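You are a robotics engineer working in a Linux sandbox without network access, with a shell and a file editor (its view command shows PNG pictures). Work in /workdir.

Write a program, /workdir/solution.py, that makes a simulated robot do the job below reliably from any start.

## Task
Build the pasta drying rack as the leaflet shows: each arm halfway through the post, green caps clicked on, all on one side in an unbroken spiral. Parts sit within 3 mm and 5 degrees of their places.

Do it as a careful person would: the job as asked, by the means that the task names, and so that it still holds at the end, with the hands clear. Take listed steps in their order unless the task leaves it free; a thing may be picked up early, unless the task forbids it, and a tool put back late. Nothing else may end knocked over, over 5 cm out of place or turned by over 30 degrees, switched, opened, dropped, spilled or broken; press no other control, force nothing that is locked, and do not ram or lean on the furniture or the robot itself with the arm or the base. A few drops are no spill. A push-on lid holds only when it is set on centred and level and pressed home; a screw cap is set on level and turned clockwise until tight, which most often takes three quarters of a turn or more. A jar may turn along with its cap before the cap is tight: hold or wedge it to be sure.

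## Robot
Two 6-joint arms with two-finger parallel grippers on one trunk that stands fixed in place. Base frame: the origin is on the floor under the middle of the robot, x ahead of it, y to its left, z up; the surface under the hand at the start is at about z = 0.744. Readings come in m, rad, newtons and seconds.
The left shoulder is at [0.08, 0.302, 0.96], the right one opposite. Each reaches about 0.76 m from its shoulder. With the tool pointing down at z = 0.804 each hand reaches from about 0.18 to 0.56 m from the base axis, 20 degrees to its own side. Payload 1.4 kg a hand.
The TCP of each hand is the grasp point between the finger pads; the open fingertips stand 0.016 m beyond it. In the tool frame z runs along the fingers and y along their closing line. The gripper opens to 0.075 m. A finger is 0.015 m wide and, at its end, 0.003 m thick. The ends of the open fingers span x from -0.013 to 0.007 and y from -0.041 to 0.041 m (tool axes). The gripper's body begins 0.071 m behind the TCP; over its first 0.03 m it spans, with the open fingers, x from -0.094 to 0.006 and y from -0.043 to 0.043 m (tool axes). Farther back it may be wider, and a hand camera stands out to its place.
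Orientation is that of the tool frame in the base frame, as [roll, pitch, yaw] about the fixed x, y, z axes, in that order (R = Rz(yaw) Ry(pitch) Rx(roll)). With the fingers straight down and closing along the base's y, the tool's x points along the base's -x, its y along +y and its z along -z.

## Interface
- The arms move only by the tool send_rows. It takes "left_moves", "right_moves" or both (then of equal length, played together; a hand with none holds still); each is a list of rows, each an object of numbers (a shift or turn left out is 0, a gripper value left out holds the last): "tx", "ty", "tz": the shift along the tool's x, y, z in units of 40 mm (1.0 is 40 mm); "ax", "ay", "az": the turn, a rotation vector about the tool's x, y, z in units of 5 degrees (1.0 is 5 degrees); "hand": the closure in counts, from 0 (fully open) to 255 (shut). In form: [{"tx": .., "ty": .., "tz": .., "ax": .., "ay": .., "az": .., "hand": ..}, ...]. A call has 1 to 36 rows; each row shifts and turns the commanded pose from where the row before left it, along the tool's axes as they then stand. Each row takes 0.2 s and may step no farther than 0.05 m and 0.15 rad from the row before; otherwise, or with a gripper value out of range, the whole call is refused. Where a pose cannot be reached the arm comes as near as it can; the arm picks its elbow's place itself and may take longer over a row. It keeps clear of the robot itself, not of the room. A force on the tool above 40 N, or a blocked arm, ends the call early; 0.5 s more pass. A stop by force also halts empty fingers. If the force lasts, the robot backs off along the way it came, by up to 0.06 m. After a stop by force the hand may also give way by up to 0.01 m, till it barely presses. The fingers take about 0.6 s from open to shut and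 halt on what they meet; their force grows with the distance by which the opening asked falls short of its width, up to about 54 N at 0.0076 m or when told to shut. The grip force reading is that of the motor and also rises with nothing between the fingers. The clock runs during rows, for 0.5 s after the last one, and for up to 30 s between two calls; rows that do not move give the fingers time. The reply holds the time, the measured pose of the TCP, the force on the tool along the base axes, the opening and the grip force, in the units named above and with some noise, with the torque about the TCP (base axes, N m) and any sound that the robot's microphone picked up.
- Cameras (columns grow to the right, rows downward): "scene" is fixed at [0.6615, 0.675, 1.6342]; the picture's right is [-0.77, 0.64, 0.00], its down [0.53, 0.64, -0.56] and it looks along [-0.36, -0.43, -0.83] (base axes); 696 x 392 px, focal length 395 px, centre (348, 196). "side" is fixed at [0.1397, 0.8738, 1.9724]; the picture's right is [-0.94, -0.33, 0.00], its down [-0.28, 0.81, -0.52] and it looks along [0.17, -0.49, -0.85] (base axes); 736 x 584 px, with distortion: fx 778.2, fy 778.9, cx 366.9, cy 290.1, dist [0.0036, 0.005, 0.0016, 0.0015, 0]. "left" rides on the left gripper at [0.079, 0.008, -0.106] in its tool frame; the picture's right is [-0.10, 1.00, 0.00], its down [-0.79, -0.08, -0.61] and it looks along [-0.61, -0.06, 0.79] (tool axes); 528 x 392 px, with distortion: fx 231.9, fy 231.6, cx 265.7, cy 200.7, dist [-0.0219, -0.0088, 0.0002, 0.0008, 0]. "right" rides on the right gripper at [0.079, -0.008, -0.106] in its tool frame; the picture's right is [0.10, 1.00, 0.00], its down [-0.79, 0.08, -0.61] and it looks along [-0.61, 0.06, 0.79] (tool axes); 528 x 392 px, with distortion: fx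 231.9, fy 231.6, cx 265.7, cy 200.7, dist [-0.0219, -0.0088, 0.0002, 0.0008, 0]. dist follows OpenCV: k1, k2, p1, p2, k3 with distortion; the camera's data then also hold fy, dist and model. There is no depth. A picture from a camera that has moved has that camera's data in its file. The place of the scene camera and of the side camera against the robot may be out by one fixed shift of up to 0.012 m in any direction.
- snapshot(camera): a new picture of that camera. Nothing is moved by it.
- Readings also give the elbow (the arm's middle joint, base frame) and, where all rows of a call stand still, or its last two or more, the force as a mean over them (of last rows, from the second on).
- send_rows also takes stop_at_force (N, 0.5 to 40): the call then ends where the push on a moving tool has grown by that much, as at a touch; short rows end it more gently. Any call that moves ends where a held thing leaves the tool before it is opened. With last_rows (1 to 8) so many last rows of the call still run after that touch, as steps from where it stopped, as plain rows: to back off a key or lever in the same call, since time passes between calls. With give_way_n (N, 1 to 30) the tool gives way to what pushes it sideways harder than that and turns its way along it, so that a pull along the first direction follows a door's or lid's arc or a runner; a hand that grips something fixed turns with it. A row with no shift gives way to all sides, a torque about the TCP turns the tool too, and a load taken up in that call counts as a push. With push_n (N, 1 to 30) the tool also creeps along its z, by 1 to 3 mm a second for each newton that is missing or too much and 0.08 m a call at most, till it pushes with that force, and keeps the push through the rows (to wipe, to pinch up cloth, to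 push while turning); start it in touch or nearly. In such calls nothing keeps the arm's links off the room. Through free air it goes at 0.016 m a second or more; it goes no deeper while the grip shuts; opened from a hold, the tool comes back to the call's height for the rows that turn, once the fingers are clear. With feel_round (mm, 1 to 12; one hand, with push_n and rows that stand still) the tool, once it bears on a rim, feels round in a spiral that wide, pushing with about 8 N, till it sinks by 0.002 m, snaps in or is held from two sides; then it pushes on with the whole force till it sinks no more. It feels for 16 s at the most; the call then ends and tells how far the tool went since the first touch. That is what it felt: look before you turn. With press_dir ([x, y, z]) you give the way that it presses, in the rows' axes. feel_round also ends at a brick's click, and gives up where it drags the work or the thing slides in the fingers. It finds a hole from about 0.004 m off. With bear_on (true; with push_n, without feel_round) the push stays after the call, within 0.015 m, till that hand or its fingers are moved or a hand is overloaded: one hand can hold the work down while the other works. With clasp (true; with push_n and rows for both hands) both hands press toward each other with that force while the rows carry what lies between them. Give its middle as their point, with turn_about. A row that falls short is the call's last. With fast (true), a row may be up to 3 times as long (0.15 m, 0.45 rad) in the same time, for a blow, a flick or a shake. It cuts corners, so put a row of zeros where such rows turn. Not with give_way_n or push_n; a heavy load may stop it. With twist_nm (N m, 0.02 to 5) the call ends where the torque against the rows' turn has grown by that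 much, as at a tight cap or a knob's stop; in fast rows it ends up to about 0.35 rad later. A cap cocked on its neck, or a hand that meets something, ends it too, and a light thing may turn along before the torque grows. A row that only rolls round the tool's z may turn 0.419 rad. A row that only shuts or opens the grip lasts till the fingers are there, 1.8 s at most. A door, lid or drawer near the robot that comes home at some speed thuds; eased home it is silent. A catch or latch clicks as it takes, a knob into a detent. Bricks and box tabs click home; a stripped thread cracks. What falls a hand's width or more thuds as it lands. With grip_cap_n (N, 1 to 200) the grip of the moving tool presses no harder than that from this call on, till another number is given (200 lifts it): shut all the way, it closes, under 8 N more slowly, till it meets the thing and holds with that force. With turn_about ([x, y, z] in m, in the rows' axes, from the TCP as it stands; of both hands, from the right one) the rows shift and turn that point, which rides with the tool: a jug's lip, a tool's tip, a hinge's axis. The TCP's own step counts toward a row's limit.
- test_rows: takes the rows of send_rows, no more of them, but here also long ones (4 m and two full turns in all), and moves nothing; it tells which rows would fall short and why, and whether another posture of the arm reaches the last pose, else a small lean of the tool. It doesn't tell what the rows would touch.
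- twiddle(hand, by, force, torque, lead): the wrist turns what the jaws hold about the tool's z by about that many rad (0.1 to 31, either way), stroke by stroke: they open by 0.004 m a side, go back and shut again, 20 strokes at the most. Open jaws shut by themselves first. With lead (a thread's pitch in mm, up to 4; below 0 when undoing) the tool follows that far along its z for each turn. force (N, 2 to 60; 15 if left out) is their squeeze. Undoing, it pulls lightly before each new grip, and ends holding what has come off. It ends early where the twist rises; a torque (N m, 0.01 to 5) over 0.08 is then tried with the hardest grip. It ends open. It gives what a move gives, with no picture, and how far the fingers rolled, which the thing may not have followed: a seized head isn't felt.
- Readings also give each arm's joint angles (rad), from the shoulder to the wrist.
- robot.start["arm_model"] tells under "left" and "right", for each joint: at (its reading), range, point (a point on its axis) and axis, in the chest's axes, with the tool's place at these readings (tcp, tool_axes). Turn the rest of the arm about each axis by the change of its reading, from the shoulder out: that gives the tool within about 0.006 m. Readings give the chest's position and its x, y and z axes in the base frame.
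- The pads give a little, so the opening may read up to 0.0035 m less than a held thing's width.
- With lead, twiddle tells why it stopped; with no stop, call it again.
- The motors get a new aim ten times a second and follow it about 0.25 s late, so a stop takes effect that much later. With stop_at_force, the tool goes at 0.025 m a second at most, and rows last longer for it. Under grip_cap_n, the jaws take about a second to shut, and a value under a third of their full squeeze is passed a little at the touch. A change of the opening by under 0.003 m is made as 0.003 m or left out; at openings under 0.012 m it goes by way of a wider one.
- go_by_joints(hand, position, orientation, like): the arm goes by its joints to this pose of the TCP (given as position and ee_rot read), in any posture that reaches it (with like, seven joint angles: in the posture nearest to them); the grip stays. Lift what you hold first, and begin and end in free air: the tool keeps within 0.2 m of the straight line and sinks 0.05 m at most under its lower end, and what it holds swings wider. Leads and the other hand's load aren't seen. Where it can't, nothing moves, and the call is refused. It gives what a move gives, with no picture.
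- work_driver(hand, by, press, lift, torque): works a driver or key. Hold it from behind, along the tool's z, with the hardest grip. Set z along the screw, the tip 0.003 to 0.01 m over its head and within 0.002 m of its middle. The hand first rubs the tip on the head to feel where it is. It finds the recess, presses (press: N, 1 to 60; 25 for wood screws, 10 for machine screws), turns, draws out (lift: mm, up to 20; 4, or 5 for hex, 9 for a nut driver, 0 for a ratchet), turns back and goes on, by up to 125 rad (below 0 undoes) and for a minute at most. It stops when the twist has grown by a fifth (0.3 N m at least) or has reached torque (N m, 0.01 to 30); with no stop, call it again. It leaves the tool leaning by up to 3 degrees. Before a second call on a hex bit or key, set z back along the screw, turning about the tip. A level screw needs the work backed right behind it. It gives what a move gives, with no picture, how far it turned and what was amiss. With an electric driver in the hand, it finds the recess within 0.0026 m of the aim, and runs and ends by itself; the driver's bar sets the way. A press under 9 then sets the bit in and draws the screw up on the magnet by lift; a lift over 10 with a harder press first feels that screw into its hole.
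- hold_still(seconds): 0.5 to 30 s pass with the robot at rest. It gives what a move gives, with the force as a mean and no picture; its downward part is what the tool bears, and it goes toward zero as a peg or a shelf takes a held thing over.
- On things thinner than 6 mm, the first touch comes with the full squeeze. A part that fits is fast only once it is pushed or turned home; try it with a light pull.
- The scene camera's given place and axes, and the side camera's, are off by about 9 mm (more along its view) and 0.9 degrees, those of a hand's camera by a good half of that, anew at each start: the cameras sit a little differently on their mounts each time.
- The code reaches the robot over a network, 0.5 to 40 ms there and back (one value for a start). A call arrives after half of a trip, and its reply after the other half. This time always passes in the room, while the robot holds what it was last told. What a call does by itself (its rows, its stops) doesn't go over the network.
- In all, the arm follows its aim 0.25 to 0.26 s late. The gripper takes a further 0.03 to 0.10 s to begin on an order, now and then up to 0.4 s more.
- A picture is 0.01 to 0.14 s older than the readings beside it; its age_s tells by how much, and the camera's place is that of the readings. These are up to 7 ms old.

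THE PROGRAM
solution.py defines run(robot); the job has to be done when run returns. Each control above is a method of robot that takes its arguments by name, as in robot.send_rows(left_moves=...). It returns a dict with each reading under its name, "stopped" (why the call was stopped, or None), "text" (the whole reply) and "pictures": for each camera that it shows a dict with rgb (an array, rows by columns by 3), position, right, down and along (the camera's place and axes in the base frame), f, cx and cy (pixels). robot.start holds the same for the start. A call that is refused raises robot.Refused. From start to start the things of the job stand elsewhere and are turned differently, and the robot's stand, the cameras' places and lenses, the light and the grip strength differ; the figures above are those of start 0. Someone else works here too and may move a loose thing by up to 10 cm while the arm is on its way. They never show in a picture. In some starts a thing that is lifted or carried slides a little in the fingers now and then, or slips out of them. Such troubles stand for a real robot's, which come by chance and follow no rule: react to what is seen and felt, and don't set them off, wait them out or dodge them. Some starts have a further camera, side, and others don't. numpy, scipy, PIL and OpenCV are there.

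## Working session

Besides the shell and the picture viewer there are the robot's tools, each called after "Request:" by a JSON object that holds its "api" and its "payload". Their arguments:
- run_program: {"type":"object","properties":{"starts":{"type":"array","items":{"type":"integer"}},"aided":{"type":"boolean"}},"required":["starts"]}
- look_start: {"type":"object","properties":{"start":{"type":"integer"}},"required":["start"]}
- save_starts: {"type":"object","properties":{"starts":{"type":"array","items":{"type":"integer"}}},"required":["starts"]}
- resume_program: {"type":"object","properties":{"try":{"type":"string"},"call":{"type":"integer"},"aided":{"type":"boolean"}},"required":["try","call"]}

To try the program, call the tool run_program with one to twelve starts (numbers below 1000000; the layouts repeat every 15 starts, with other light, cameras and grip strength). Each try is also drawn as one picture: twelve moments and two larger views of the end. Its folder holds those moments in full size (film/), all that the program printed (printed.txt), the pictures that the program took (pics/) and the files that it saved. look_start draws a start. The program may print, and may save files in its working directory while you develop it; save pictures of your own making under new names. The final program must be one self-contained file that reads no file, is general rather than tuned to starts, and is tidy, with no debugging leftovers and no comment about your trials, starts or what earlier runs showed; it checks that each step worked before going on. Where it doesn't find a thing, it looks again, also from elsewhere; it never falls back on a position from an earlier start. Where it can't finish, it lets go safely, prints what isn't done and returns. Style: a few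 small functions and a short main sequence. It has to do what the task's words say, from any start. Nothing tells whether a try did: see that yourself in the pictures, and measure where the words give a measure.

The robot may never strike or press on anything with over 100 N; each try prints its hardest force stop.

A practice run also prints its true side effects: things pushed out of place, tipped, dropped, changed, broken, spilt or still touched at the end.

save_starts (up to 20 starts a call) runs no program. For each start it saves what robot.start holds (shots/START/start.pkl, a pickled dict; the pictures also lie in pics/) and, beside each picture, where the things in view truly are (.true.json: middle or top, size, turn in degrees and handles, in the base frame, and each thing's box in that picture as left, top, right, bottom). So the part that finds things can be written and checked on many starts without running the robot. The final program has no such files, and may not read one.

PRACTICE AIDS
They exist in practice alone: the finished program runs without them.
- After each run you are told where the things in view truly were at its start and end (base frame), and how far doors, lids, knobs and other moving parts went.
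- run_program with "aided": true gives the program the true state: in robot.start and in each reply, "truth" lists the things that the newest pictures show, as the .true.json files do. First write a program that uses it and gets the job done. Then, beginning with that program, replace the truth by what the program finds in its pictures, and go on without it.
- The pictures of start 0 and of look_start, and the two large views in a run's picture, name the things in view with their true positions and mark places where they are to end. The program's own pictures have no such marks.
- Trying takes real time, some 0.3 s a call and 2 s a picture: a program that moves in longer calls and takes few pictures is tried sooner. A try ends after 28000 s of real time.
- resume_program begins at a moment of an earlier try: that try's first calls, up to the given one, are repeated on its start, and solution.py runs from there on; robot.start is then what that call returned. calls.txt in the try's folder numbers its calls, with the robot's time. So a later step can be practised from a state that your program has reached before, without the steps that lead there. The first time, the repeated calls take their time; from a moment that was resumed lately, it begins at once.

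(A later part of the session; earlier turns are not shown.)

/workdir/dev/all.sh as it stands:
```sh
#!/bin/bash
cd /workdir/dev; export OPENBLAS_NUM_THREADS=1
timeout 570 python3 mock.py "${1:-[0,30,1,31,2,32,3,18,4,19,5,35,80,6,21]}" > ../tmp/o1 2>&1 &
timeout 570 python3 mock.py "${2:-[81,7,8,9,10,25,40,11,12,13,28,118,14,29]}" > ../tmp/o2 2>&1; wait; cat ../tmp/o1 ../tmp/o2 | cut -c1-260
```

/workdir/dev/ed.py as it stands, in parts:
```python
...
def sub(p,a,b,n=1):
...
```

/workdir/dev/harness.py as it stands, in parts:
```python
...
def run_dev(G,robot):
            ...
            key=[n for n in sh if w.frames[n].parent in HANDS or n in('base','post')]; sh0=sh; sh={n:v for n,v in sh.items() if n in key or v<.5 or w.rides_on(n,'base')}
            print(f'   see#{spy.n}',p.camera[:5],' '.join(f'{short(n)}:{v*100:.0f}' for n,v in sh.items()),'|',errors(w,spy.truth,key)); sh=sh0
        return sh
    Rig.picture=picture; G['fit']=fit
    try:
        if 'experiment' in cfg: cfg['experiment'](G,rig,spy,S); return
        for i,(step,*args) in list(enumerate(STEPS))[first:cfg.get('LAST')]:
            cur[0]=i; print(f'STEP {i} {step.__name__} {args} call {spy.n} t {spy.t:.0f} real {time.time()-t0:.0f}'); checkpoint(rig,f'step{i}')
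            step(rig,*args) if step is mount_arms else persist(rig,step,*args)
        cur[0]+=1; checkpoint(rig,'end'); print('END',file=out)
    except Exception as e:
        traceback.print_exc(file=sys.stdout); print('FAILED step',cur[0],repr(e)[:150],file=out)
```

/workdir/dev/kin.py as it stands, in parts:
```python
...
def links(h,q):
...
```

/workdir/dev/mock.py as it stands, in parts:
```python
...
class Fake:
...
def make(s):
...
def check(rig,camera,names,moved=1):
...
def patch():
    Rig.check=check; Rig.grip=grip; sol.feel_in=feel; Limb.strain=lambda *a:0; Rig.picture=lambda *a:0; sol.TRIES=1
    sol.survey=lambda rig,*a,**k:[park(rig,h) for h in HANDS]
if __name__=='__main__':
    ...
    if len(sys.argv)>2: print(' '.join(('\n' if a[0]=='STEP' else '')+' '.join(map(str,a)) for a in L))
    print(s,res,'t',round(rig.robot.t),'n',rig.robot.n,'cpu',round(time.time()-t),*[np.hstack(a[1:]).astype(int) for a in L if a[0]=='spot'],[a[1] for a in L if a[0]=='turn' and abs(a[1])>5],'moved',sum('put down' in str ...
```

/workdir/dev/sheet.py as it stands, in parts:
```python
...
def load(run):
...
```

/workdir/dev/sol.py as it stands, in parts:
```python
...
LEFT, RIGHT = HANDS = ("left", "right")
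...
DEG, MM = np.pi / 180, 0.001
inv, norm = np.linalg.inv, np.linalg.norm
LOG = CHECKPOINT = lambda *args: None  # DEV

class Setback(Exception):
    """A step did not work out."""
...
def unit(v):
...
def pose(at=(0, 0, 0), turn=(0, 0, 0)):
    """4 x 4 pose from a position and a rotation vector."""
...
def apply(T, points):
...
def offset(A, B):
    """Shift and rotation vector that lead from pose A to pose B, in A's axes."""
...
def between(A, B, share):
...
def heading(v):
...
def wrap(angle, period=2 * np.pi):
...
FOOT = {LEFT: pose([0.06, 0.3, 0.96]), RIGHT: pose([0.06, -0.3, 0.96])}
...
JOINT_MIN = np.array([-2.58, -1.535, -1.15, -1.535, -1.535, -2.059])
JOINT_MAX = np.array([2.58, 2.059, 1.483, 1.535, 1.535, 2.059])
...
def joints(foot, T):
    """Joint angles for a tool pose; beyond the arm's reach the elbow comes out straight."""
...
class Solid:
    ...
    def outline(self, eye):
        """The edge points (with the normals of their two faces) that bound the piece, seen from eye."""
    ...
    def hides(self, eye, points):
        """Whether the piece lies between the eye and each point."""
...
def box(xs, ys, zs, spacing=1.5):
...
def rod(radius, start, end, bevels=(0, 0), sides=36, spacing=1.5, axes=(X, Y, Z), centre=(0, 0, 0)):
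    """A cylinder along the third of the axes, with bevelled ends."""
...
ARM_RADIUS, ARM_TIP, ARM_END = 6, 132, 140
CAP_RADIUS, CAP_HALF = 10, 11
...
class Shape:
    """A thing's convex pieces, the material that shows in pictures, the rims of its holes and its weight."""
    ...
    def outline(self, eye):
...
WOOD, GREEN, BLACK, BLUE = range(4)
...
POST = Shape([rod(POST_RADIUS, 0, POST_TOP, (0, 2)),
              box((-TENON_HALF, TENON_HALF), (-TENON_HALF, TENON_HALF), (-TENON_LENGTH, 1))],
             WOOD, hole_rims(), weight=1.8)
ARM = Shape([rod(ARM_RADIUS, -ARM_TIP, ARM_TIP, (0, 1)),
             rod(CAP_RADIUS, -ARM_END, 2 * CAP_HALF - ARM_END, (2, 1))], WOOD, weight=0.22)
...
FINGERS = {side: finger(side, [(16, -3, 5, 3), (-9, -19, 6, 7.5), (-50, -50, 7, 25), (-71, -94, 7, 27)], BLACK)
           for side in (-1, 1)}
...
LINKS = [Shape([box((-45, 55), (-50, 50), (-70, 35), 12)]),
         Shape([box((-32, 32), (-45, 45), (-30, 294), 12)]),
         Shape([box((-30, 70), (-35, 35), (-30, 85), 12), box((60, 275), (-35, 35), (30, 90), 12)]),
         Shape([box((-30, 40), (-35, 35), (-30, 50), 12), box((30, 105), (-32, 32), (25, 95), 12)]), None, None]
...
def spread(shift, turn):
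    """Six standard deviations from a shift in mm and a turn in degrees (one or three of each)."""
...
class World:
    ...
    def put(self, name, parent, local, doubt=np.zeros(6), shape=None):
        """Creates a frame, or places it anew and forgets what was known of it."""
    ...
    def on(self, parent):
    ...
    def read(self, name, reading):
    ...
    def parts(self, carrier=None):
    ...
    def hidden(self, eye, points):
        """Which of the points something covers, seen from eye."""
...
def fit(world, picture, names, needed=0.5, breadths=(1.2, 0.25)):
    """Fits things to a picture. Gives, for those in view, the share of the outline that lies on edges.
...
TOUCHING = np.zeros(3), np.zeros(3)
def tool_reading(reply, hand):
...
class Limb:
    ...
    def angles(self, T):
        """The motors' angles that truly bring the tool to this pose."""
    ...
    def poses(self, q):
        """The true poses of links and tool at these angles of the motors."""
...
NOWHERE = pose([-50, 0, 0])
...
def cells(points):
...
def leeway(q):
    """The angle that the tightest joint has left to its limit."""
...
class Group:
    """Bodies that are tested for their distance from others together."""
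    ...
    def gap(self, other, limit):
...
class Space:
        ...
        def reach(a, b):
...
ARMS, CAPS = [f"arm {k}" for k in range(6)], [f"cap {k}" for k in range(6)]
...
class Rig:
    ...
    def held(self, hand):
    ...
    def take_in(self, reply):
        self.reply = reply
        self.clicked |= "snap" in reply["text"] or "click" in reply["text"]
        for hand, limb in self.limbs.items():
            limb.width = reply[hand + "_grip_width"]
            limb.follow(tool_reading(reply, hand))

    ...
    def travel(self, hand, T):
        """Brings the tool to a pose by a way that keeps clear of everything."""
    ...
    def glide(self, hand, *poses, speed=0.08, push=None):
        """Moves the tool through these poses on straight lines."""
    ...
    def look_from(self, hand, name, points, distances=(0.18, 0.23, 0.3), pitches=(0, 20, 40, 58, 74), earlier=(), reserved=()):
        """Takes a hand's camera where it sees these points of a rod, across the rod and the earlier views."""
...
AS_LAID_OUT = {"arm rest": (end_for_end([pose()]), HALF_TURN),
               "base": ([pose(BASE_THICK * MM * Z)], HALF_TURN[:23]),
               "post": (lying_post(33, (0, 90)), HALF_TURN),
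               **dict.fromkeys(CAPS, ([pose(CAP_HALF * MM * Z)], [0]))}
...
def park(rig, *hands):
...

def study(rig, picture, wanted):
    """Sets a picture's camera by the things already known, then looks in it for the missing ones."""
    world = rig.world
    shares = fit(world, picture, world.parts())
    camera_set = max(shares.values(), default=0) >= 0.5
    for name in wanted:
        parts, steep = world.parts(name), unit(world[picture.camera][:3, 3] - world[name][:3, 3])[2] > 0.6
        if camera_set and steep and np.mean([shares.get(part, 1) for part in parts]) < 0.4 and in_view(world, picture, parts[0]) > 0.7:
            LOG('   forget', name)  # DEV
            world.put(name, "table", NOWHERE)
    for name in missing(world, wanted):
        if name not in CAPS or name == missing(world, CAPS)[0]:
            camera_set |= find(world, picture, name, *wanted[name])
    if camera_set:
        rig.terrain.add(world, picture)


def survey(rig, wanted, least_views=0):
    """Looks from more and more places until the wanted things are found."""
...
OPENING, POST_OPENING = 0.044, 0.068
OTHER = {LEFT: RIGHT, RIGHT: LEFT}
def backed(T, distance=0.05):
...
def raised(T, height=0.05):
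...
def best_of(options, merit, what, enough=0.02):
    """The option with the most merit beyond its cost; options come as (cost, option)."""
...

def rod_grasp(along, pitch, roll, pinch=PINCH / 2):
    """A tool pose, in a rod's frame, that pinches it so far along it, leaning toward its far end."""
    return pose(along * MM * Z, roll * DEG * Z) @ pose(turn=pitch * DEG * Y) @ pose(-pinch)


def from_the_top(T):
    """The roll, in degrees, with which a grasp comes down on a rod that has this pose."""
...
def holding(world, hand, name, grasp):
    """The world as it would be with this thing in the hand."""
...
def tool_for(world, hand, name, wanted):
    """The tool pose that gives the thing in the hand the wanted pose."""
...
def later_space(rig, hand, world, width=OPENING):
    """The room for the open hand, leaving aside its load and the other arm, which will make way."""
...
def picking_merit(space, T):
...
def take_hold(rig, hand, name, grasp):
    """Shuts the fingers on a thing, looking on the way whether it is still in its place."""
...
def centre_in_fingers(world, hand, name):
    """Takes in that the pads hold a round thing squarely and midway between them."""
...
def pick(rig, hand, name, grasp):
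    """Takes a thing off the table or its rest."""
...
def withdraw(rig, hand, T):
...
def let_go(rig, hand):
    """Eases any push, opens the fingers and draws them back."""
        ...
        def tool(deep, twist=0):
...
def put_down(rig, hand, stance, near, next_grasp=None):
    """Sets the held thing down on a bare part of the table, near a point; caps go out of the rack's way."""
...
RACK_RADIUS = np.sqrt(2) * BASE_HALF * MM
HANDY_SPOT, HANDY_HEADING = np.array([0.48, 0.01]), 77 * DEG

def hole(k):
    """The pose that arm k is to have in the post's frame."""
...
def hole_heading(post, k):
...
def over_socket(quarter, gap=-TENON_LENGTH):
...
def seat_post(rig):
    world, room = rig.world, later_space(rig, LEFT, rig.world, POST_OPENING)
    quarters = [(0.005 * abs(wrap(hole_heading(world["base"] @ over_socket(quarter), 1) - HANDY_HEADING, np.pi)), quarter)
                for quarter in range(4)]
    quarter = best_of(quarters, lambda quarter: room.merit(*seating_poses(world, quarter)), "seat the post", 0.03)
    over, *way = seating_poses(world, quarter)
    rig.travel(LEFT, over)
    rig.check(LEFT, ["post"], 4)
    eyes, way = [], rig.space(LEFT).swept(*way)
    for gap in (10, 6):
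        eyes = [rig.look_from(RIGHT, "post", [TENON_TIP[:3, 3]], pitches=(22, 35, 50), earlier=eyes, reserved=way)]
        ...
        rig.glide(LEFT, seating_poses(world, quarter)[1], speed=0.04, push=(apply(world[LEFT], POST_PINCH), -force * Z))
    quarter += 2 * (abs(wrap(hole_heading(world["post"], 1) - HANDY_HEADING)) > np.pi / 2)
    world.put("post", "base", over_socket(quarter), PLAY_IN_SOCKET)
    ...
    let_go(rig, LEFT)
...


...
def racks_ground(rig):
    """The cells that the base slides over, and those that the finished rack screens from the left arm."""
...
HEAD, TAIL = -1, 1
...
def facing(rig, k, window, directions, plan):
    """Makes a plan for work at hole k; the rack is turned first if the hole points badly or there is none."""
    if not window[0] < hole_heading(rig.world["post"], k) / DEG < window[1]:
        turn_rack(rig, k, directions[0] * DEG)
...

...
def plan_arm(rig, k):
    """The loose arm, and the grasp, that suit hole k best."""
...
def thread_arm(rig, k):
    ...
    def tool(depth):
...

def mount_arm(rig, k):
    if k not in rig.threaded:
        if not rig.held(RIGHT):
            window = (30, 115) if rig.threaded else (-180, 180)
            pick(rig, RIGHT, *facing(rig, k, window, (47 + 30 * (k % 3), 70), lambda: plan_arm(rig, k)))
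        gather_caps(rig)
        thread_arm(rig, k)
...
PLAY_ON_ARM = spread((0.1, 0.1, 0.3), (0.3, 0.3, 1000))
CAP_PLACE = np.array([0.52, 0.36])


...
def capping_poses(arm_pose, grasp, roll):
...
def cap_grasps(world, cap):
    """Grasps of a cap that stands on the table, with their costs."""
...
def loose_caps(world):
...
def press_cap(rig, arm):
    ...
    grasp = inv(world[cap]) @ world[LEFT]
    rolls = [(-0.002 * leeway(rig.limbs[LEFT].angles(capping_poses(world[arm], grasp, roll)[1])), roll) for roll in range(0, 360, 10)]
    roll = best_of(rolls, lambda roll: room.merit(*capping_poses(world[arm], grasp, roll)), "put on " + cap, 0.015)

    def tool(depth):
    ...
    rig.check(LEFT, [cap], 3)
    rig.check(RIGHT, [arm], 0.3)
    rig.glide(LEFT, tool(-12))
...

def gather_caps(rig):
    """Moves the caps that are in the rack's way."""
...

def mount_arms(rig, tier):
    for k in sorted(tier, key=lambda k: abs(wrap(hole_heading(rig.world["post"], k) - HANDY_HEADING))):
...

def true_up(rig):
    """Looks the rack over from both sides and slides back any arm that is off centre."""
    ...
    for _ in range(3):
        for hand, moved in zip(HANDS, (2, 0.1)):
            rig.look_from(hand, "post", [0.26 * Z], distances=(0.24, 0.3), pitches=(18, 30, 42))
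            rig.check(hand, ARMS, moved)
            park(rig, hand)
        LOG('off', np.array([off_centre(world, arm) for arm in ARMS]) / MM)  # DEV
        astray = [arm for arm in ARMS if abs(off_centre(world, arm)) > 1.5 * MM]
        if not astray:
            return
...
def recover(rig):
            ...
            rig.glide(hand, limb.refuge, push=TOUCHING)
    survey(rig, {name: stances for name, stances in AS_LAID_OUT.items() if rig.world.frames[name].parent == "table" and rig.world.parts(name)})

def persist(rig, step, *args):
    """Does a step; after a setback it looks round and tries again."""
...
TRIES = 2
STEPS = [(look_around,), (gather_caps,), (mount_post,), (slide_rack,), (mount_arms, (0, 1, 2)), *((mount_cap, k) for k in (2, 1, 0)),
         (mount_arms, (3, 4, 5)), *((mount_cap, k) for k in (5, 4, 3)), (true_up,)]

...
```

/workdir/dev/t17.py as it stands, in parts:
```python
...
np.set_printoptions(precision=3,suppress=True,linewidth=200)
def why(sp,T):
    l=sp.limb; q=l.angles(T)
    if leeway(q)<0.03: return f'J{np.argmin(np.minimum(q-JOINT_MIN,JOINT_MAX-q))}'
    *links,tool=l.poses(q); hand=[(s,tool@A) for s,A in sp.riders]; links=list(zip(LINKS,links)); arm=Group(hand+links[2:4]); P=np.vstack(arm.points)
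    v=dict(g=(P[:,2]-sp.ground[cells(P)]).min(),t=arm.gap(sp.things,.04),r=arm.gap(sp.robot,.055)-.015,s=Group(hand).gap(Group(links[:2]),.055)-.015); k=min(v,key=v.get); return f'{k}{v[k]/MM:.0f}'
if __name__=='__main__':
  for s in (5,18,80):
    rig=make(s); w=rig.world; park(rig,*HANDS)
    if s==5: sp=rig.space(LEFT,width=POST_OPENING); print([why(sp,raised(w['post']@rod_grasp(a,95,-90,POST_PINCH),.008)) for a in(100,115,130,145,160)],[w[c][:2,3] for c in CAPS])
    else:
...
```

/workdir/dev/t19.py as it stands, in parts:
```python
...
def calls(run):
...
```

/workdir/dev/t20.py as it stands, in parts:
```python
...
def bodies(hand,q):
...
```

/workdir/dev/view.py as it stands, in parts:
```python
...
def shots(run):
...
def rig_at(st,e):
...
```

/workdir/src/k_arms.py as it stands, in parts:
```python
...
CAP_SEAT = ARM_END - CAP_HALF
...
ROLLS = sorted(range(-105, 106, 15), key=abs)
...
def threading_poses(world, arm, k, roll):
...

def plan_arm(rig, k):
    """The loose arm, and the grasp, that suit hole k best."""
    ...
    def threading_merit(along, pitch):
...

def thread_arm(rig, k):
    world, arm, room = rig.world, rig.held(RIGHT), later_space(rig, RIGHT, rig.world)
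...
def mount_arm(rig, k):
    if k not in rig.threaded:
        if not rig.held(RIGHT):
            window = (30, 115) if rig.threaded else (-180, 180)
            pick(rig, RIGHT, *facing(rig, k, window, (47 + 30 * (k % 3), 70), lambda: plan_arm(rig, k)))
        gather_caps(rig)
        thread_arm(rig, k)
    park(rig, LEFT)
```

```bash
cd /workdir && cat dev/ed.py && dev/e <<'E'
sub('a','from scipy.spatial import ConvexHull','from scipy.optimize import least_squares\nfrom scipy.spatial import ConvexHull')
sub('b','TRUNK = Shape([box((-150, 125), (-400, 400), (830, 895), 20), rod(35, 895, 1600, sides=8, spacing=20)])',
'''TRUNK = Shape([box((-150, 160), (-430, 430), (700, 855), 20), box((-150, 115), (-380, 380), (855, 890), 20),
               rod(35, 890, 1600, sides=8, spacing=20)])''')
sub('f','''    """The angle that the tightest joint has left to its limit."""
    return min((q - JOINT_MIN).min(), (JOINT_MAX - q).min())''',
'''    """The angle that the tightest joint has left; it counts for less where it hardly moves the tool."""
    left = np.minimum(q - JOINT_MIN, JOINT_MAX - q)
    left[2] *= min(1, 0.25 + 0.6 * abs(q[2] - JOINT_MIN[2]))
    left[[3, 5]] *= min(1, 2.5 * np.cos(q[4]) ** 2 + 0.3)
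    return left.min()''')
sub('d','''        path = np.array([self.angles(between(A, B, share))
                         for A, B in zip(poses, poses[1:]) for share in np.linspace(0, 1, 12)])
        if min(map(leeway, path)) < -0.05:
            raise Setback(f"the {self.hand} arm cannot reach that far")
        return path + self.q - path[0]''','''        path = np.array([self.nearest(between(A, B, share))
                         for A, B in zip(poses, poses[1:]) for share in np.linspace(0, 1, 12)])
        return path + self.q - path[0]''')
sub('d','''    def strain(self''','''    def nearest(self, T):
        """Angles within the joints' range that bring the tool to a pose, or nearly."""
        q = self.angles(T)
        if leeway(q) > 0:
            return q
        best = least_squares(lambda q: offset(T, self.poses(q)[-1]) / spread(12, 6),
                             np.clip(q, JOINT_MIN + 0.01, JOINT_MAX - 0.01), bounds=(JOINT_MIN, JOINT_MAX), max_nfev=30)
        if norm(best.fun) > 1:
            raise Setback(f"the {self.hand} arm cannot reach that far")
        return best.x

    def strain(self''')
# faint edges
sub('c','''    def hidden(self, eye, points):
        """Which of the points something covers, seen from eye."""
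        covered, rays = np.zeros(len(points), bool), unit(points - eye)
        for shape, T in self.bodies().values():
''','''    def hidden(self, eye, points, shapes=None):
        """Which of the points something (of one of these shapes) covers, seen from eye."""
        covered, rays = np.zeros(len(points), bool), unit(points - eye)
        for shape, T in self.bodies().values():
            if shapes and shape not in shapes:
                continue
''')
sub('c','''        slope = np.dstack([slope, np.cross''','''        beyond = eye + 2 * unit(lifted + beside - eye)[seen]
        self.faint = (self.materials == WOOD) & world.hidden(eye, beyond, (POST, ARM))
        slope = np.dstack([slope, np.cross''')
sub('c','''    misses = {name: np.abs(miss[outline.owners == i]) for i, name in enumerate(names)}
    shares = {name: np.mean(m < 1.2) for name, m in misses.items() if len(m) >= 6}
''','''    hits = np.abs(miss) < 1.2
    weights, points = np.where(outline.faint & ~hits, 0.25, 1), {name: outline.owners == i for i, name in enumerate(names)}
    shares = {name: np.average(hits[own], weights=weights[own]) for name, own in points.items() if own.sum() >= 6}
''')
sub('c','elif sum(len(misses[name]) for name in good)','elif sum(points[name].sum() for name in good)')
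E
cd dev; cat > t24.py <<'E'
from view import *
for run,n,nm in (('020_start7',347,'arm 2'),('020_start7',366,'arm 2'),('020_start7',360,'arm 2'),('020_start2',773,'arm 4')):
    st,S=shots(run); rig,p=rig_at(st,S[n]); w=rig.world; print(run,n,{k:round(v,2) for k,v in fit(w,p,w.parts()).items() if k in(nm,'post')})
E
python3 t24.py; cat > t25.py <<'E'
from t17 import *
import collections
patch(); rig=make(int(sys.argv[1])); sol.fit=lambda *a,**k:0
def log(*a):
    if 'NO VIEW' in str(a):
        L=sys._getframe(1).f_locals; c=collections.defaultdict(list)
        for _,T in L['views']:
            o=L['others']; o.put(L['hand'],None,T); cam=o[L['hand']+' camera']; x,y,z=apply(inv(cam),L['points']).T
            hid=[n for n,(s,B) in o.bodies().items() if any(q.hides(*(lambda l:(l[0],l[1:]))(apply(inv(B),np.vstack([cam[:3,3],L['points']])))).any() for q in s.solids)]
            r=L['target']-cam[:3,3]; c[(hid[0] if hid else why(L['space'],T))].append((round(heading(r)/DEG),round(-np.arcsin(unit(r)[2])/DEG),round(norm(r)*100)))
        print(L['target'])
        for k,v in c.items(): print(k,len(v),v[:5])
        sys.exit()
sol.LOG=log
for step,*a in sol.STEPS: step(rig,*a)
E
python3 t25.py 3 | cut -c1-200 | head -50
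```

```text
import glob
def _p(p): return glob.glob(f'/workdir/src/{p}_*.py')[0] if len(p)==1 else p
def sub(p,a,b,n=1):
    p=_p(p); s=open(p).read(); assert a in s,(p,a); open(p,'w').write(s.replace(a,b) if n==0 else s.replace(a,b,n))
def cut(p,a,b,new):
    p=_p(p); s=open(p).read(); i=s.index(a); j=s.index(b,i) if b else len(s); open(p,'w').write(s[:i]+new+s[j:])
   right b:98 p:75 c0:91 c4:100 a0:98 a2:55 a3:81
020_start7 347 {'post': np.float64(0.75), 'arm 2': np.float64(0.55)}
   right b:98 p:75 c0:100 c4:100 a0:98 a2:74 a3:76
020_start7 366 {'post': np.float64(0.75), 'arm 2': np.float64(0.74)}
   right b:98 p:84 c0:100 c4:83 a0:97 a2:73 a3:74
020_start7 360 {'post': np.float64(0.84), 'arm 2': np.float64(0.73)}
   right b:100 p:84 c0:90 c1:50 c3:73 c4:85 a0:92 a1:86 a2:87 a3:95 a4:75 a5:95
020_start2 773 {'post': np.float64(0.84), 'arm 4': np.float64(0.75)}
```

```bash
cd /workdir/dev && cat > t26.py <<'E'
from t17 import *
from view import shots,rig_at
import collections,glob
def real(run,n):
    st,S=shots(run); rig,p=rig_at(st,S[n]); ck=pickle.load(open(sorted(glob.glob(f'../runs/{run}/ck_*step2.pkl'))[0],'rb')); rig.terrain.__dict__.update(ck['terrain']); rig.spot=ck['rig']['spot']
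    from t19 import calls
    r=[e for k,e in calls(run).items() if k<=n][-1]['r']; rig.robot=Fake(dict(st,**r))
    for h,l in rig.limbs.items(): l.q=l.wanted=joints(FOOT[h],tool_reading(r,h)); l.width=rig.robot.w[h]=r[h+'_grip_width']
    rig.reply=r; return rig
def log(*a):
    if 'NO VIEW' in str(a):
        L=sys._getframe(1).f_locals; c=collections.defaultdict(list)
        for _,T in L['views']:
            o=L['others']; o.put(L['hand'],None,T); cam=o[L['hand']+' camera']; x,y,z=apply(inv(cam),L['points']).T
            hid=[n for n,(s,B) in o.bodies().items() if any(q.hides(*(lambda l:(l[0],l[1:]))(apply(inv(B),np.vstack([cam[:3,3],L['points']])))).any() for q in s.solids)]
            r=L['target']-cam[:3,3]; y=why(L['space'],T); c[(hid[0] if hid else '',y[0] if int(y[1:])<12 else 'ok')].append((round(heading(r)/DEG),round(-np.arcsin(unit(r)[2])/DEG),round(norm(r)*100)))
        print(L['target'])
        for k,v in c.items(): print(k,len(v),v[:8])
        sys.exit()
    else: print(*a)
if __name__=='__main__':
    rig=real('020_start1',176); patch(); sol.LOG=log; thread_arm(rig,0)
E
python3 t26.py | cut -c1-200 | head -50
```

```text
  best thread arm 2 (7, 3)
[ 0.45 -0.08  0.9 ]
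('post', 't') 4 [(-122, 0, 17), (-123, 20, 17), (-123, 40, 17), (-122, 20, 22)]
('', 'r') 128 [(-102, 0, 17), (-101, 0, 17), (-82, 0, 17), (-81, 0, 17), (-80, 0, 17), (-83, 20, 17), (-81, 20, 17), (-80, 20, 17)]
('arm 1', 'r') 5 [(-103, 20, 17), (-101, 20, 17), (-102, 20, 22), (-101, 20, 22), (-101, 20, 29)]
('', 't') 3 [(-103, 40, 17), (82, 74, 17), (-103, 40, 22)]
('post', 'r') 2 [(-122, 0, 22), (-121, 0, 29)]
('right link 3', 'r') 6 [(-1, 20, 22), (0, 20, 22), (-21, 20, 29), (-20, 20, 29), (-1, 20, 29), (0, 20, 29)]
('right', 'r') 3 [(20, 20, 22), (20, 0, 29), (20, 20, 29)]
('arm 1', 'ok') 1 [(-102, 20, 29)]
('right link 2', 'r') 1 [(0, 40, 29)]
```

```bash
cd /workdir/dev && python3 - <<'E'
s=open('t17.py').read()
s=s.replace("; k=min(v,key=v.get); return f'{k}{v[k]/MM:.0f}'","""; k=min(v,key=v.get)
    if full and k in 'rt':
        G=sp.robot if k=='r' else sp.things; nm=lambda s:next((n for n,x in dict(vars(sol),f1=FINGERS[1],f2=FINGERS[-1],**{f'l{i}':x for i,x in enumerate(LINKS)}).items() if x is s))
        g={(nm(a[0]),nm(s),i):Group([a]).gap(Group([(s,inv(A))]),.06) for a in hand+links[2:4] for i,(s,A,_) in enumerate(G.bodies)}; return k,round(v[k]/MM),min(g,key=g.get)
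    return (k,round(v[k]/MM),'') if full else f'{k}{v[k]/MM:.0f}'""").replace('def why(sp,T):','def why(sp,T,full=0):').replace("return f'J{np.argmin(np.minimum(q-JOINT_MIN,JOINT_MAX-q))}'","j=np.argmin(np.minimum(q-JOINT_MIN,JOINT_MAX-q)); return ('J',0,int(j)) if full else f'J{j}'")
open('t17.py','w').write(s)
s=open('t26.py').read()
s=s.replace("y=why(L['space'],T); c[(hid[0] if hid else '',y[0] if int(y[1:])<12 else 'ok')].append((round(heading(r)/DEG),round(-np.arcsin(unit(r)[2])/DEG),round(norm(r)*100)))","y=why(L['space'],T,1); c[(hid[0] if hid else '',(y[0],y[2]) if y[1]<12 else 'ok')].append((round(heading(r)/DEG),round(-np.arcsin(unit(r)[2])/DEG),round(norm(r)*100),y[1]))")
open('t26.py','w').write(s)
E
python3 t26.py | cut -c1-200 | head -50
```

```text
  best thread arm 2 (7, 3)
[ 0.45 -0.08  0.9 ]
('post', ('t', ('f2', 'POST', 1))) 2 [(-122, 0, 17, -14), (-122, 20, 22, -9)]
('post', ('t', ('PALM', 'POST', 1))) 2 [(-123, 20, 17, -8), (-123, 40, 17, -14)]
('', ('r', ('l2', 'l3', 36))) 1 [(-102, 0, 17, -9)]
('', ('r', ('f2', 'PALM', 23))) 1 [(-101, 0, 17, -24)]
('arm 1', ('r', ('f2', 'f2', 25))) 2 [(-103, 20, 17, -10), (-102, 20, 22, 1)]
('arm 1', ('r', ('f2', 'PALM', 23))) 1 [(-101, 20, 17, -25)]
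('', ('t', ('PALM', 'POST', 1))) 2 [(-103, 40, 17, -10), (82, 74, 17, -16)]
('', ('r', ('l3', 'l3', 36))) 2 [(-82, 0, 17, -35), (-62, 0, 22, -49)]
('', ('r', ('PALM', 'l3', 29))) 20 [(-81, 0, 17, -43), (-80, 0, 17, -47), (-83, 20, 17, -27), (-81, 20, 17, -27), (-80, 20, 17, -38), (-61, 0, 17, -49), (-60, 0, 17, -47), (-60, 20, 17, -45)]
('', ('r', ('CAMERA', 'l3', 29))) 4 [(-83, 40, 17, -18), (-81, 40, 17, -17), (-61, 20, 17, -44), (-63, 40, 17, -32)]
('', ('r', ('l3', 'l3', 29))) 1 [(-62, 0, 17, -45)]
('', ('r', ('l2', 'l2', 35))) 4 [(-63, 20, 17, -44), (-1, 40, 17, -15), (19, 0, 17, -49), (21, 40, 17, -20)]
('', ('r', ('l3', 'l3', 22))) 2 [(-42, 0, 17, -48), (-21, 0, 17, -45)]
('', ('r', ('PALM', 'l2', 28))) 12 [(-41, 0, 17, -45), (-40, 0, 17, -45), (-21, 20, 17, -44), (-20, 20, 17, -44), (-60, 40, 22, -36), (-41, 20, 22, -45), (-43, 40, 22, -43), (-41, 40, 22, -43)]
('', ('r', ('PALM', 'l3', 22))) 9 [(-43, 20, 17, -45), (-20, 0, 17, -44), (-42, 0, 22, -44), (-22, 0, 22, -46), (-21, 0, 22, -46), (-22, 20, 22, -45), (-21, 20, 22, -48), (-20, 20, 22, -45)]
('', ('r', ('l3', 'l2', 35))) 4 [(-41, 20, 17, -45), (-23, 20, 17, -47), (20, 0, 17, -49), (20, 0, 22, -48)]
('', ('r', ('PALM', 'l2', 35))) 3 [(-40, 20, 17, -44), (-42, 20, 29, -45), (-42, 40, 29, -40)]
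('', ('r', ('PALM', 'l2', 21))) 3 [(-22, 0, 17, -45), (-40, 20, 22, -45), (0, 40, 22, -22)]
('', ('r', ('CAMERA', 'l3', 22))) 6 [(-23, 40, 17, -33), (-21, 40, 17, -31), (-19, 40, 17, -29), (-23, 40, 22, -44), (-21, 40, 22, -46), (-20, 40, 22, -44)]
('', ('r', ('l3', 'l2', 21))) 3 [(-2, 0, 17, -49), (0, 0, 17, -45), (-1, 20, 17, -43)]
('', ('r', ('l3', 'l2', 2))) 1 [(-1, 0, 17, -44)]
('', ('r', ('l2', 'l2', 28))) 1 [(-3, 20, 17, -44)]
('', ('r', ('l3', 'l2', 28))) 2 [(0, 20, 17, -45), (0, 0, 22, -44)]
('', ('r', ('CAMERA', 'PALM', 16))) 1 [(1, 40, 17, -14)]
('', ('r', ('l2', 'l2', 21))) 1 [(20, 20, 17, -44)]
('post', ('r', ('f2', 'ARM', 34))) 2 [(-122, 0, 22, -2), (-121, 0, 29, -7)]
('', ('r', ('f2', 'ARM', 34))) 1 [(-102, 0, 22, -8)]
('', ('r', ('f2', 'l3', 29))) 11 [(-101, 0, 22, -21), (-82, 0, 22, -36), (-82, 20, 22, -18), (-81, 20, 22, -40), (-80, 20, 22, -45), (-81, 40, 22, -17), (-102, 40, 29, 7), (-82, 20, 29, -14)]
('arm 1', ('r', ('f2', 'l3', 29))) 2 [(-101, 20, 22, -19), (-101, 20, 29, -9)]
('', ('t', ('f2', 'POST', 1))) 1 [(-103, 40, 22, -4)]
('', ('r', ('PALM', 'l3', 36))) 9 [(-80, 0, 22, -44), (-61, 0, 22, -49), (-60, 0, 22, -47), (-62, 20, 22, -47), (-61, 0, 29, -42), (-61, 0, 29, -34), (-62, 20, 29, -46), (-61, 20, 29, -45)]
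('', ('r', ('f1', 'l3', 29))) 2 [(-41, 0, 22, -46), (-41, 20, 29, -47)]
('', ('r', ('f1', 'PALM', 30))) 1 [(-40, 0, 22, -44)]
('', ('r', ('PALM', 'l3', 15))) 2 [(-20, 0, 22, -47), (0, 0, 29, -49)]
('', ('r', ('l3', 'l2', 14))) 1 [(-1, 0, 22, -46)]
('right link 3', ('r', ('l3', 'l2', 28))) 2 [(-1, 20, 22, -45), (0, 20, 22, -47)]
('', ('r', ('CAMERA', 'l3', 3))) 1 [(-1, 40, 22, -24)]
('right', ('r', ('l3', 'l2', 35))) 1 [(20, 20, 22, -49)]
('', ('r', ('f1', 'ARM', 34))) 2 [(-101, 0, 29, -4), (-101, 0, 29, 11)]
('arm 1', 'ok') 1 [(-102, 20, 29, 14)]
('', ('r', ('f2', 'l3', 36))) 4 [(-81, 0, 29, -17), (-81, 0, 29, -32), (-80, 0, 29, -29), (-80, 20, 29, -42)]
('', ('r', ('f1', 'l3', 36))) 2 [(-60, 0, 29, -44), (-41, 0, 29, -37)]
('', ('r', ('f2', 'l2', 28))) 3 [(-62, 40, 29, -27), (-61, 40, 29, -44), (-41, 40, 29, -45)]
('', ('r', ('f2', 'l2', 35))) 1 [(-60, 40, 29, -44)]
('', ('r', ('f2', 'PALM', 30))) 1 [(-41, 0, 29, -40)]
('', ('r', ('f1', 'l3', 22))) 1 [(-40, 0, 29, -39)]
('', ('r', ('f1', 'l2', 28))) 1 [(-40, 20, 29, -45)]
('', ('r', ('f2', 'l3', 15))) 2 [(-21, 0, 29, -40), (-21, 0, 29, -46)]
```

```bash
cd /workdir && dev/e <<'E'
sub('l','rig.check(RIGHT, [arm], 0.3)','rig.check(RIGHT, [])')
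sub('j','np.array([0.48, 0.01]), 77 * DEG','np.array([0.48, 0.01]), 78 * DEG')
sub('j','over_socket(quarter), 1) - HANDY','over_socket(quarter), 0) - HANDY')
sub('j','quarter += 2 * (abs(wrap(hole_heading(world["post"], 1) - HANDY_HEADING)) > np.pi / 2)','quarter += 2 * (not -35 * DEG < hole_heading(world["post"], 0) < 145 * DEG)')
cut('m','def mount_arms','def true_up','''def mount_first_arm(rig):
    """The rack cannot be turned until it has an arm, so that goes into the lowest hole that points a handy way."""
    mount_arm(rig, next((k for k in (0, 1) if hole_heading(rig.world["post"], k) > 33 * DEG), 2))


''')
sub('m','''(mount_arms, (0, 1, 2)), *((mount_cap, k) for k in (2, 1, 0)),
         (mount_arms, (3, 4, 5)),''','''(mount_first_arm,),
         *((mount_arm, k) for k in (0, 1, 2)), *((mount_cap, k) for k in (2, 1, 0)),
         *((mount_arm, k) for k in (3, 4, 5)),''')
sub('k','''            window = (30, 115) if rig.threaded else (-180, 180)
            pick(rig, RIGHT, *facing(rig, k, window, (47 + 30 * (k % 3), 70), lambda: plan_arm(rig, k)))
''','''            least = 60 if k + 1 in rig.threaded else 33
            window, directions = (least, 115), (max(least + 14, 47 + 30 * (k % 3)), 70, 90)
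            pick(rig, RIGHT, *facing(rig, k, window, directions, lambda: plan_arm(rig, k)))
''')
sub('k','''    if not window[0] < hole_heading''','''    if not rig.threaded:
        return plan()
    if not window[0] < hole_heading''')
sub('k','''def mount_arm(rig, k):
''','''def mount_arm(rig, k):
    LOG('ARM', k, round(hole_heading(rig.world["post"], k) / DEG))  # DEV
''')
sub('m','''        for hand, moved in zip(HANDS, (2, 0.1)):
            rig.look_from(hand, "post", [0.26 * Z], distances=(0.24, 0.3), pitches=(18, 30, 42))
            rig.check(hand, ARMS, moved)
            park(rig, hand)
''','''        for hand, moved in zip(HANDS, (2, 0.1)):
            for tier in ((0, 1, 2), (3, 4, 5)):
                ends = [apply(hole(k), end * ARM_END * MM * Z) for k in tier for end in (HEAD, TAIL)]
                rig.look_from(hand, "post", ends, distances=(0.27, 0.32, 0.37), pitches=(10, 20, 30, 42))
                rig.check(hand, [rig.threaded[k] for k in tier], moved)
            park(rig, hand)
''')
sub('/workdir/dev/harness.py','step(rig,*args) if step is mount_arms else persist(rig,step,*args)','persist(rig,step,*args)')
sub('/workdir/dev/mock.py',"[a[1] for a in L if a[0]=='turn' and abs(a[1])>5]","[a[1:] for a in L if a[0]=='ARM'][:1],[a[1] for a in L if a[0]=='turn' and abs(a[1])>5]")
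E
dev/all.sh
```

```text
Traceback (most recent call last):
  File "/workdir/dev/mock.py", line 55, in <module>
    for i,(step,*args) in enumerate(sol.STEPS): L.append(('STEP',i,round(rig.robot.t),round(time.time()-t))); step(rig,*args)
                                                                                                              ~~~~^^^^^^^^^^^
  File "/workdir/dev/sol.py", line 1838, in mount_cap
    press_cap(rig, arm)
    ~~~~~~~~~^^^^^^^^^^
  File "/workdir/dev/sol.py", line 1813, in press_cap
    rig.check(RIGHT, [])
    ~~~~~~~~~^^^^^^^^^^^
  File "/workdir/dev/mock.py", line 38, in check
    rig.robot.t+=.5; w=rig.world; o=Outline(w,Picture(camera,rig.robot.start['pictures'][camera]),names); w.covariance*=.3
                                    ~~~~~~~^^^^^^^^^^^^^^^^^^^^^^^^^^^^^^^^^^^^^^^^^^^^^^^^^^^^^^^^^^^^^
  File "/workdir/dev/sol.py", line 483, in __init__
    points, first, second = np.vstack(edges).transpose(1, 0, 2)
                            ~~~~~~~~~^^^^^^^
ValueError: need at least one array to concatenate
Traceback (most recent call last):
  File "/workdir/dev/mock.py", line 55, in <module>
    for i,(step,*args) in enumerate(sol.STEPS): L.append(('STEP',i,round(rig.robot.t),round(time.time()-t))); step(rig,*args)
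                                                                                                              ~~~~^^^^^^^^^^^
  File "/workdir/dev/sol.py", line 1838, in mount_cap
    press_cap(rig, arm)
    ~~~~~~~~~^^^^^^^^^^
  File "/workdir/dev/sol.py", line 1813, in press_cap
    rig.check(RIGHT, [])
    ~~~~~~~~~^^^^^^^^^^^
  File "/workdir/dev/mock.py", line 38, in check
    rig.robot.t+=.5; w=rig.world; o=Outline(w,Picture(camera,rig.robot.start['pictures'][camera]),names); w.covariance*=.3
                                    ~~~~~~~^^^^^^^^^^^^^^^^^^^^^^^^^^^^^^^^^^^^^^^^^^^^^^^^^^^^^^^^^^^^^
  File "/workdir/dev/sol.py", line 483, in __init__
    points, first, second = np.vstack(edges).transpose(1, 0, 2)
                            ~~~~~~~~~^^^^^^^
ValueError: need at least one array to concatenate
```

```bash
cd /workdir && dev/e <<'E'
sub('/workdir/dev/mock.py',"    rig.robot.t+=.5; w=rig.world; o=","    if not names: return\n    rig.robot.t+=.5; w=rig.world; o=")
sub('i','''def rod_grasp(''','''def best_roll(space, poses, what, enough=0.02):
    """The roll of a round thing, in degrees, that makes the tool poses which depend on it easiest."""
    rolls = [(-0.004 * leeway(space.limb.angles(poses(roll)[0])), roll) for roll in range(0, 360, 10)]
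    return best_of(rolls, lambda roll: space.merit(*poses(roll)), what, enough)


def rod_grasp(''')
sub('l','''    rolls = [(-0.002 * leeway(rig.limbs[LEFT].angles(capping_poses(world[arm], grasp, roll)[1])), roll) for roll in range(0, 360, 10)]
    roll = best_of(rolls, lambda roll: room.merit(*capping_poses(world[arm], grasp, roll)), "put on " + cap, 0.015)
''','''    roll = best_roll(room, functools.partial(capping_poses, world[arm], grasp), "put on " + cap)
''')
cut('k','def plan_arm','def thread_arm','''def threading_merit(rig, room, arm, k, grasp):
    later = holding(rig.world, RIGHT, arm, grasp)
    return max(room.merit(*threading_poses(later, arm, k, roll)) for roll in ROLLS)


def plan_arm(rig, k):
    """The loose arm, and the grasp, that suit hole k best."""
    world, space = rig.world, later_space(rig, RIGHT, rig.world)
    loose = sorted(set(ARMS) - set(rig.threaded.values()), key=lambda arm: norm(world[arm][:2, 3] - rig.spot))
    later_merit = functools.cache(lambda *hold: threading_merit(rig, space, loose[0], k, rod_grasp(*hold, 0)))

    def grasp(arm, along, pitch):
        return rod_grasp(along, pitch, from_the_top(world[arm]))

    def merit(option):
        return min(2 * picking_merit(space, world[option[0]] @ grasp(*option)), later_merit(*option[1:]))

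    options = [(abs(pitch - 65) * 1e-4 + (along + CAP_SEAT) * 2e-4 + 0.001 * i, (arm, along, pitch))
               for i, arm in enumerate(loose) for along in (-CAP_SEAT, -62) for pitch in range(40, 101, 5)]
    option = best_of(options, merit, "take an arm", 0.016)
    return option[0], grasp(*option)


''')
s=open('/workdir/src/k_arms.py').read(); i=s.index('def mount_arm'); ma=s[i:]; open('/workdir/src/k_arms.py','w').write(s[:i].rstrip()+'\n')
ma=ma.replace('if not rig.held(RIGHT):','if rig.held(RIGHT) not in ARMS and rig.held(LEFT) not in ARMS:').replace('        gather_caps(rig)\n','        fetch_far_caps(rig, k)\n')
sub('m','def mount_first_arm',ma.rstrip()+'\n\n\ndef mount_first_arm')
cut('l','def gather_caps','','''# ---------------------------------------------------------------- bringing the caps to hand

CAP_PLACE, CAP_REACH = np.array([0.52, 0.36]), 0.66
RAKE_GRASP = pose(turn=np.pi * X) @ rod_grasp(12 - ARM_TIP, 55, 0)


def distance_out(world, cap):
    return norm(world[cap][:2, 3] - FOOT[LEFT][:2, 3])


def far_caps(world):
    return sorted((cap for cap in loose_caps(world) if distance_out(world, cap) > CAP_REACH),
                  key=functools.partial(distance_out, world))


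def gather_caps(rig):
    """Moves the caps that are in the rack's way, and those that the left hand can only just reach."""
    world = rig.world
    for cap in [*world.on(LEFT), *sorted(loose_caps(world), key=functools.partial(distance_out, world))]:
        if not rig.held(LEFT) and (cap in far_caps(world) or racks_ground(rig)[cells(world[cap][:3, 3])]):
            space = rig.space(LEFT, width=OPENING)
            with contextlib.suppress(NoWay):
                pick(rig, LEFT, cap, best_of(cap_grasps(world, cap), lambda grasp: 2 * picking_merit(space, world[cap] @ grasp),
                                             "move " + cap, 0.015))
        if rig.held(LEFT) in CAPS:
            put_down(rig, LEFT, pose(CAP_HALF * MM * Z), CAP_PLACE)


def hand_over(rig, giver, grasp):
    """Passes an arm from one hand to the other, which takes it with this grasp, from whichever side suits."""
    world, arm, taker = rig.world, rig.held(giver), OTHER[giver]

    def tool(hand, place, hold):
        def poses(roll):
            T = place @ pose(turn=roll * DEG * Z) @ hold
            return T, backed(T)
        return poses(best_roll(later_space(rig, hand, world), poses, "hand over " + arm))[0]

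    things = rig.space(giver).things
    places = [(0.01 * (z - x), pose([x, 0, z], -np.pi / 2 * X)) for x in (0.38, 0.33) for z in (0.95, 1.03, 1.12)]
    place = best_of(places, lambda place: Group([(ARM, place)]).gap(things, 0.06), "hand over " + arm, 0.06)
    park(rig, taker)
    rig.travel(giver, tool(giver, place, inv(world[arm]) @ world[giver]))
    rig.check(giver, [arm], 3)
    take_hold(rig, taker, arm, inv(world[arm]) @ tool(taker, world[arm], grasp))
    centre_in_fingers(world, taker, arm)
    let_go(rig, giver)
    park(rig, giver)


def rake(rig, cap):
    """Draws a cap nearer with the arm in the left hand, whose head slides on the table."""
    world, arm, at = rig.world, rig.held(LEFT), rig.world[cap][:3, 3]
    among_caps, sweeping = rig.space(LEFT), rig.space(LEFT, without=far_caps(world))

    def stroke(slant, roll):
        beside = pose(at, (heading(at - FOOT[LEFT][:3, 3]) + slant * DEG) * Z)
        laid = pose(turn=-87.5 * DEG * Y) @ pose(0.085 * Z, roll * DEG * Z)
        return [tool_for(world, LEFT, arm, beside @ pose(np.sign(slant) * way * Y) @ laid) for way in (-0.028, 0.03)]

    def merit(option):
        start, end = stroke(*option)
        return min(among_caps.merit(raised(start), raised(start, 0.01)), sweeping.merit(raised(end, 0.01), raised(end)))

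    options = [((90 - abs(slant)) * 2e-4, (slant, roll))
               for slant in range(-70, 71, 5) if abs(slant) >= 20 for roll in range(0, 360, 10)]
    option = best_of(options, merit, "rake in " + cap, 0.007)
    LOG('rake', option, round(distance_out(world, cap) / MM))  # DEV
    rig.travel(LEFT, raised(stroke(*option)[0]))
    rig.check(LEFT, [arm, cap], 3)
    start, end = stroke(*option)
    rig.glide(LEFT, raised(start, 0.025))
    rig.glide(LEFT, raised(start, -0.002), raised(end, -0.002), speed=0.025, push=TOUCHING)
    withdraw(rig, LEFT, raised(between(start, end, 0.8)))
    MOCK_RAKE(world, cap, start, end)  # DEV
    for name in far_caps(world):
        world.put(name, "table", NOWHERE)
    survey(rig, loose_things(world))


def fetch_far_caps(rig, k):
    """The arm that is meant for hole k first serves the left hand as a rake for caps beyond its reach."""
    world = rig.world
    gather_caps(rig)
    if far_caps(world) and rig.held(RIGHT):
        hand_over(rig, RIGHT, RAKE_GRASP)
    for _ in range(12):
        if far_caps(world):
            rake(rig, far_caps(world)[0])
    if rig.held(LEFT):
        merit = functools.partial(threading_merit, rig, later_space(rig, RIGHT, world), rig.held(LEFT), k)
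        grasps = [(abs(pitch - 65) * 1e-4, rod_grasp(-CAP_SEAT, pitch, 0)) for pitch in range(40, 101, 5)]
        hand_over(rig, LEFT, best_of(grasps, merit, "take back the arm"))
        gather_caps(rig)
''')
sub('l','CAP_PLACE = np.array([0.52, 0.36])\n','')
sub('a','LOG = CHECKPOINT =','LOG = CHECKPOINT = MOCK_RAKE =')
sub('m','''{name: stances for name, stances in AS_LAID_OUT.items() if rig.world.frames[name].parent == "table" and rig.world.parts(name)}''','loose_things(rig.world)')
sub('h','def study(','''def loose_things(world):
    return {name: stances for name, stances in AS_LAID_OUT.items() if world.frames[name].parent == "table" and world.parts(name)}


def study(''')
sub('/workdir/dev/mock.py',"    sol.survey=lambda rig,*a,**k:[park(rig,h) for h in HANDS]","""    keep={}
    def mr(w,cap,a,b):
        keep.update({c:w.frames[c].local for c in far_caps(w)}); keep[cap]=pose((b-a)[:3,3]*.8)@keep[cap]
    def sv(rig,*a,**k):
        park(rig,*HANDS)
        while keep: c,T=keep.popitem(); rig.world.put(c,'table',T)
    sol.survey=sv; sol.MOCK_RAKE=mr""")
sub('/workdir/dev/mock.py',"'moved',","*[a for a in L if a[0]=='rake'],'moved',")
E
dev/all.sh
```

```text
0 OK t 865 n 415 cpu 45 [440 125  13 240] [(0, 88)] [-41, 40, -130, -46, -9, -9, 40] moved 1 low [('take an arm', 6)]
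30 OK t 821 n 396 cpu 42 [440   5  14 245] [(0, 87)] [-40, 40, -130, -84, 40] moved 1 low []
1 OK t 757 n 360 cpu 34 [485 -44  14 255] [(0, 40)] [47, -130, -74, 40] moved 0 low []
31 OK t 803 n 388 cpu 33 [520  10  21 200] [(0, 40)] [47, -130, -84, 40] moved 2 low []
2 OK t 864 n 420 cpu 36 [515  30  15 195] [(0, 106)] [-59, 40, -130, -93, 40] moved 3 low []
32 OK t 854 n 409 cpu 33 [470  -9  17 242] [(0, 106)] [-59, 40, -130, -84, 40] moved 3 low []
3 OK t 790 n 377 cpu 40 [480   0  39 285] [(0, 38)] [39, 9, 19, -130, -83, 40] moved 0 low []
flipped 18 step 4 unseen ['cap 5'] by left @mount_first_arm>mount_arm>fetch_far_caps>rake>check t 100 n 48 cpu 6 [520  15  39 225] [(0, 38)] [] ('rake', (-50, 110), 757) moved 0 low []
4 step 4 unseen ['cap 1'] by left @mount_first_arm>mount_arm>fetch_far_caps>rake>check t 139 n 70 cpu 11 [495  70   4 220] [(0, 108)] [] ('rake', (-50, 150), 716) moved 2 low []
19 OK t 846 n 408 cpu 40 [450  75   4 230] [(0, 108)] [-61, 40, 8, -122, -37, 40] moved 2 low []
5 step 4 no way to rake in cap 3 @mount_first_arm>mount_arm>fetch_far_caps>rake t 112 n 58 cpu 8 [520  10  44 256] [(0, 120)] [] moved 1 low []
35 OK t 824 n 396 cpu 33 [505  40  44 285] [(0, 120)] [-73, 40, -130, -83, 40] moved 1 low []
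flipped 80 step 4 unseen ['cap 1'] by left @mount_first_arm>mount_arm>fetch_far_caps>rake>check t 120 n 59 cpu 8 [515  -9  19 200] [(0, 120)] [] ('rake', (-70, 110), 720) moved 1 low []
6 OK t 845 n 407 cpu 38 [475  50  34 240] [(0, 113)] [-66, 40, 8, -122, -37, 40] moved 2 low []
21 step 4 unseen ['cap 4'] by left @mount_first_arm>mount_arm>fetch_far_caps>rake>check t 117 n 59 cpu 9 [520  15  14 210] [(0, 113)] [] ('rake', (-70, 140), 675) moved 1 low []
81 step 4 unseen ['cap 4'] by left @mount_first_arm>mount_arm>fetch_far_caps>rake>check t 164 n 82 cpu 12 [515  30  38 138] [(0, 113)] [] ('rake', (-70, 120), 708) moved 3 low [('take the post', 6)]
7 OK t 833 n 398 cpu 35 [490 -34  14 180] [(0, 97)] [-50, 40, -130, -84, 40] moved 1 low []
8 OK t 848 n 407 cpu 37 [515  30  37 305] [(0, 114)] [-67, 40, -130, -93, 40] moved 2 low []
9 OK t 864 n 419 cpu 36 [520   5  34 255] [(0, 114)] [-67, 40, -130, -83, 40] moved 3 low []
10 OK t 867 n 412 cpu 43 [495 -14  15 274] [(0, 104)] [-57, 40, -130, -83, 40] moved 3 low []
25 step 4 unseen ['cap 4'] by left @mount_first_arm>mount_arm>fetch_far_caps>gather_caps>pick>take_hold>check t 176 n 96 cpu 14 [515  -9  41 195] [(0, 104)] [] moved 5 low [('take the post', 6)]
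40 OK t 865 n 419 cpu 33 [515  -9  18 235] [(0, 104)] [-57, 40, -130, -83, 40] moved 3 low []
11 OK t 856 n 408 cpu 38 [485 -64  12 245] [(0, 100)] [-53, 40, -130, -74, 40] moved 2 low []
12 OK t 879 n 421 cpu 38 [490 -29  12 149] [(0, 83)] [-36, 40, -130, -83, 40] moved 3 low [('take the post', 6)]
13 OK t 818 n 398 cpu 35 [455 180  12 200] [(0, 68)] [-21, 41, -130, -46, 40] moved 1 low []
28 step 2 no way to put down post @mount_post>take_post>put_down t 15 n 10 cpu 2 [470  40  21 214] [] [] moved 0 low []
118 OK t 817 n 397 cpu 33 [455 -19  14 232] [(0, 69)] [-22, 40, -130, -84, 40] moved 1 low []
14 OK t 852 n 407 cpu 34 [520  10  21 227] [(0, 101)] [-54, 40, -130, -84, 40] moved 2 low []
29 OK t 805 n 377 cpu 36 [510  10  14 270] [(0, 101)] [-54, 40, -130, -83, 40] moved 0 low []
```

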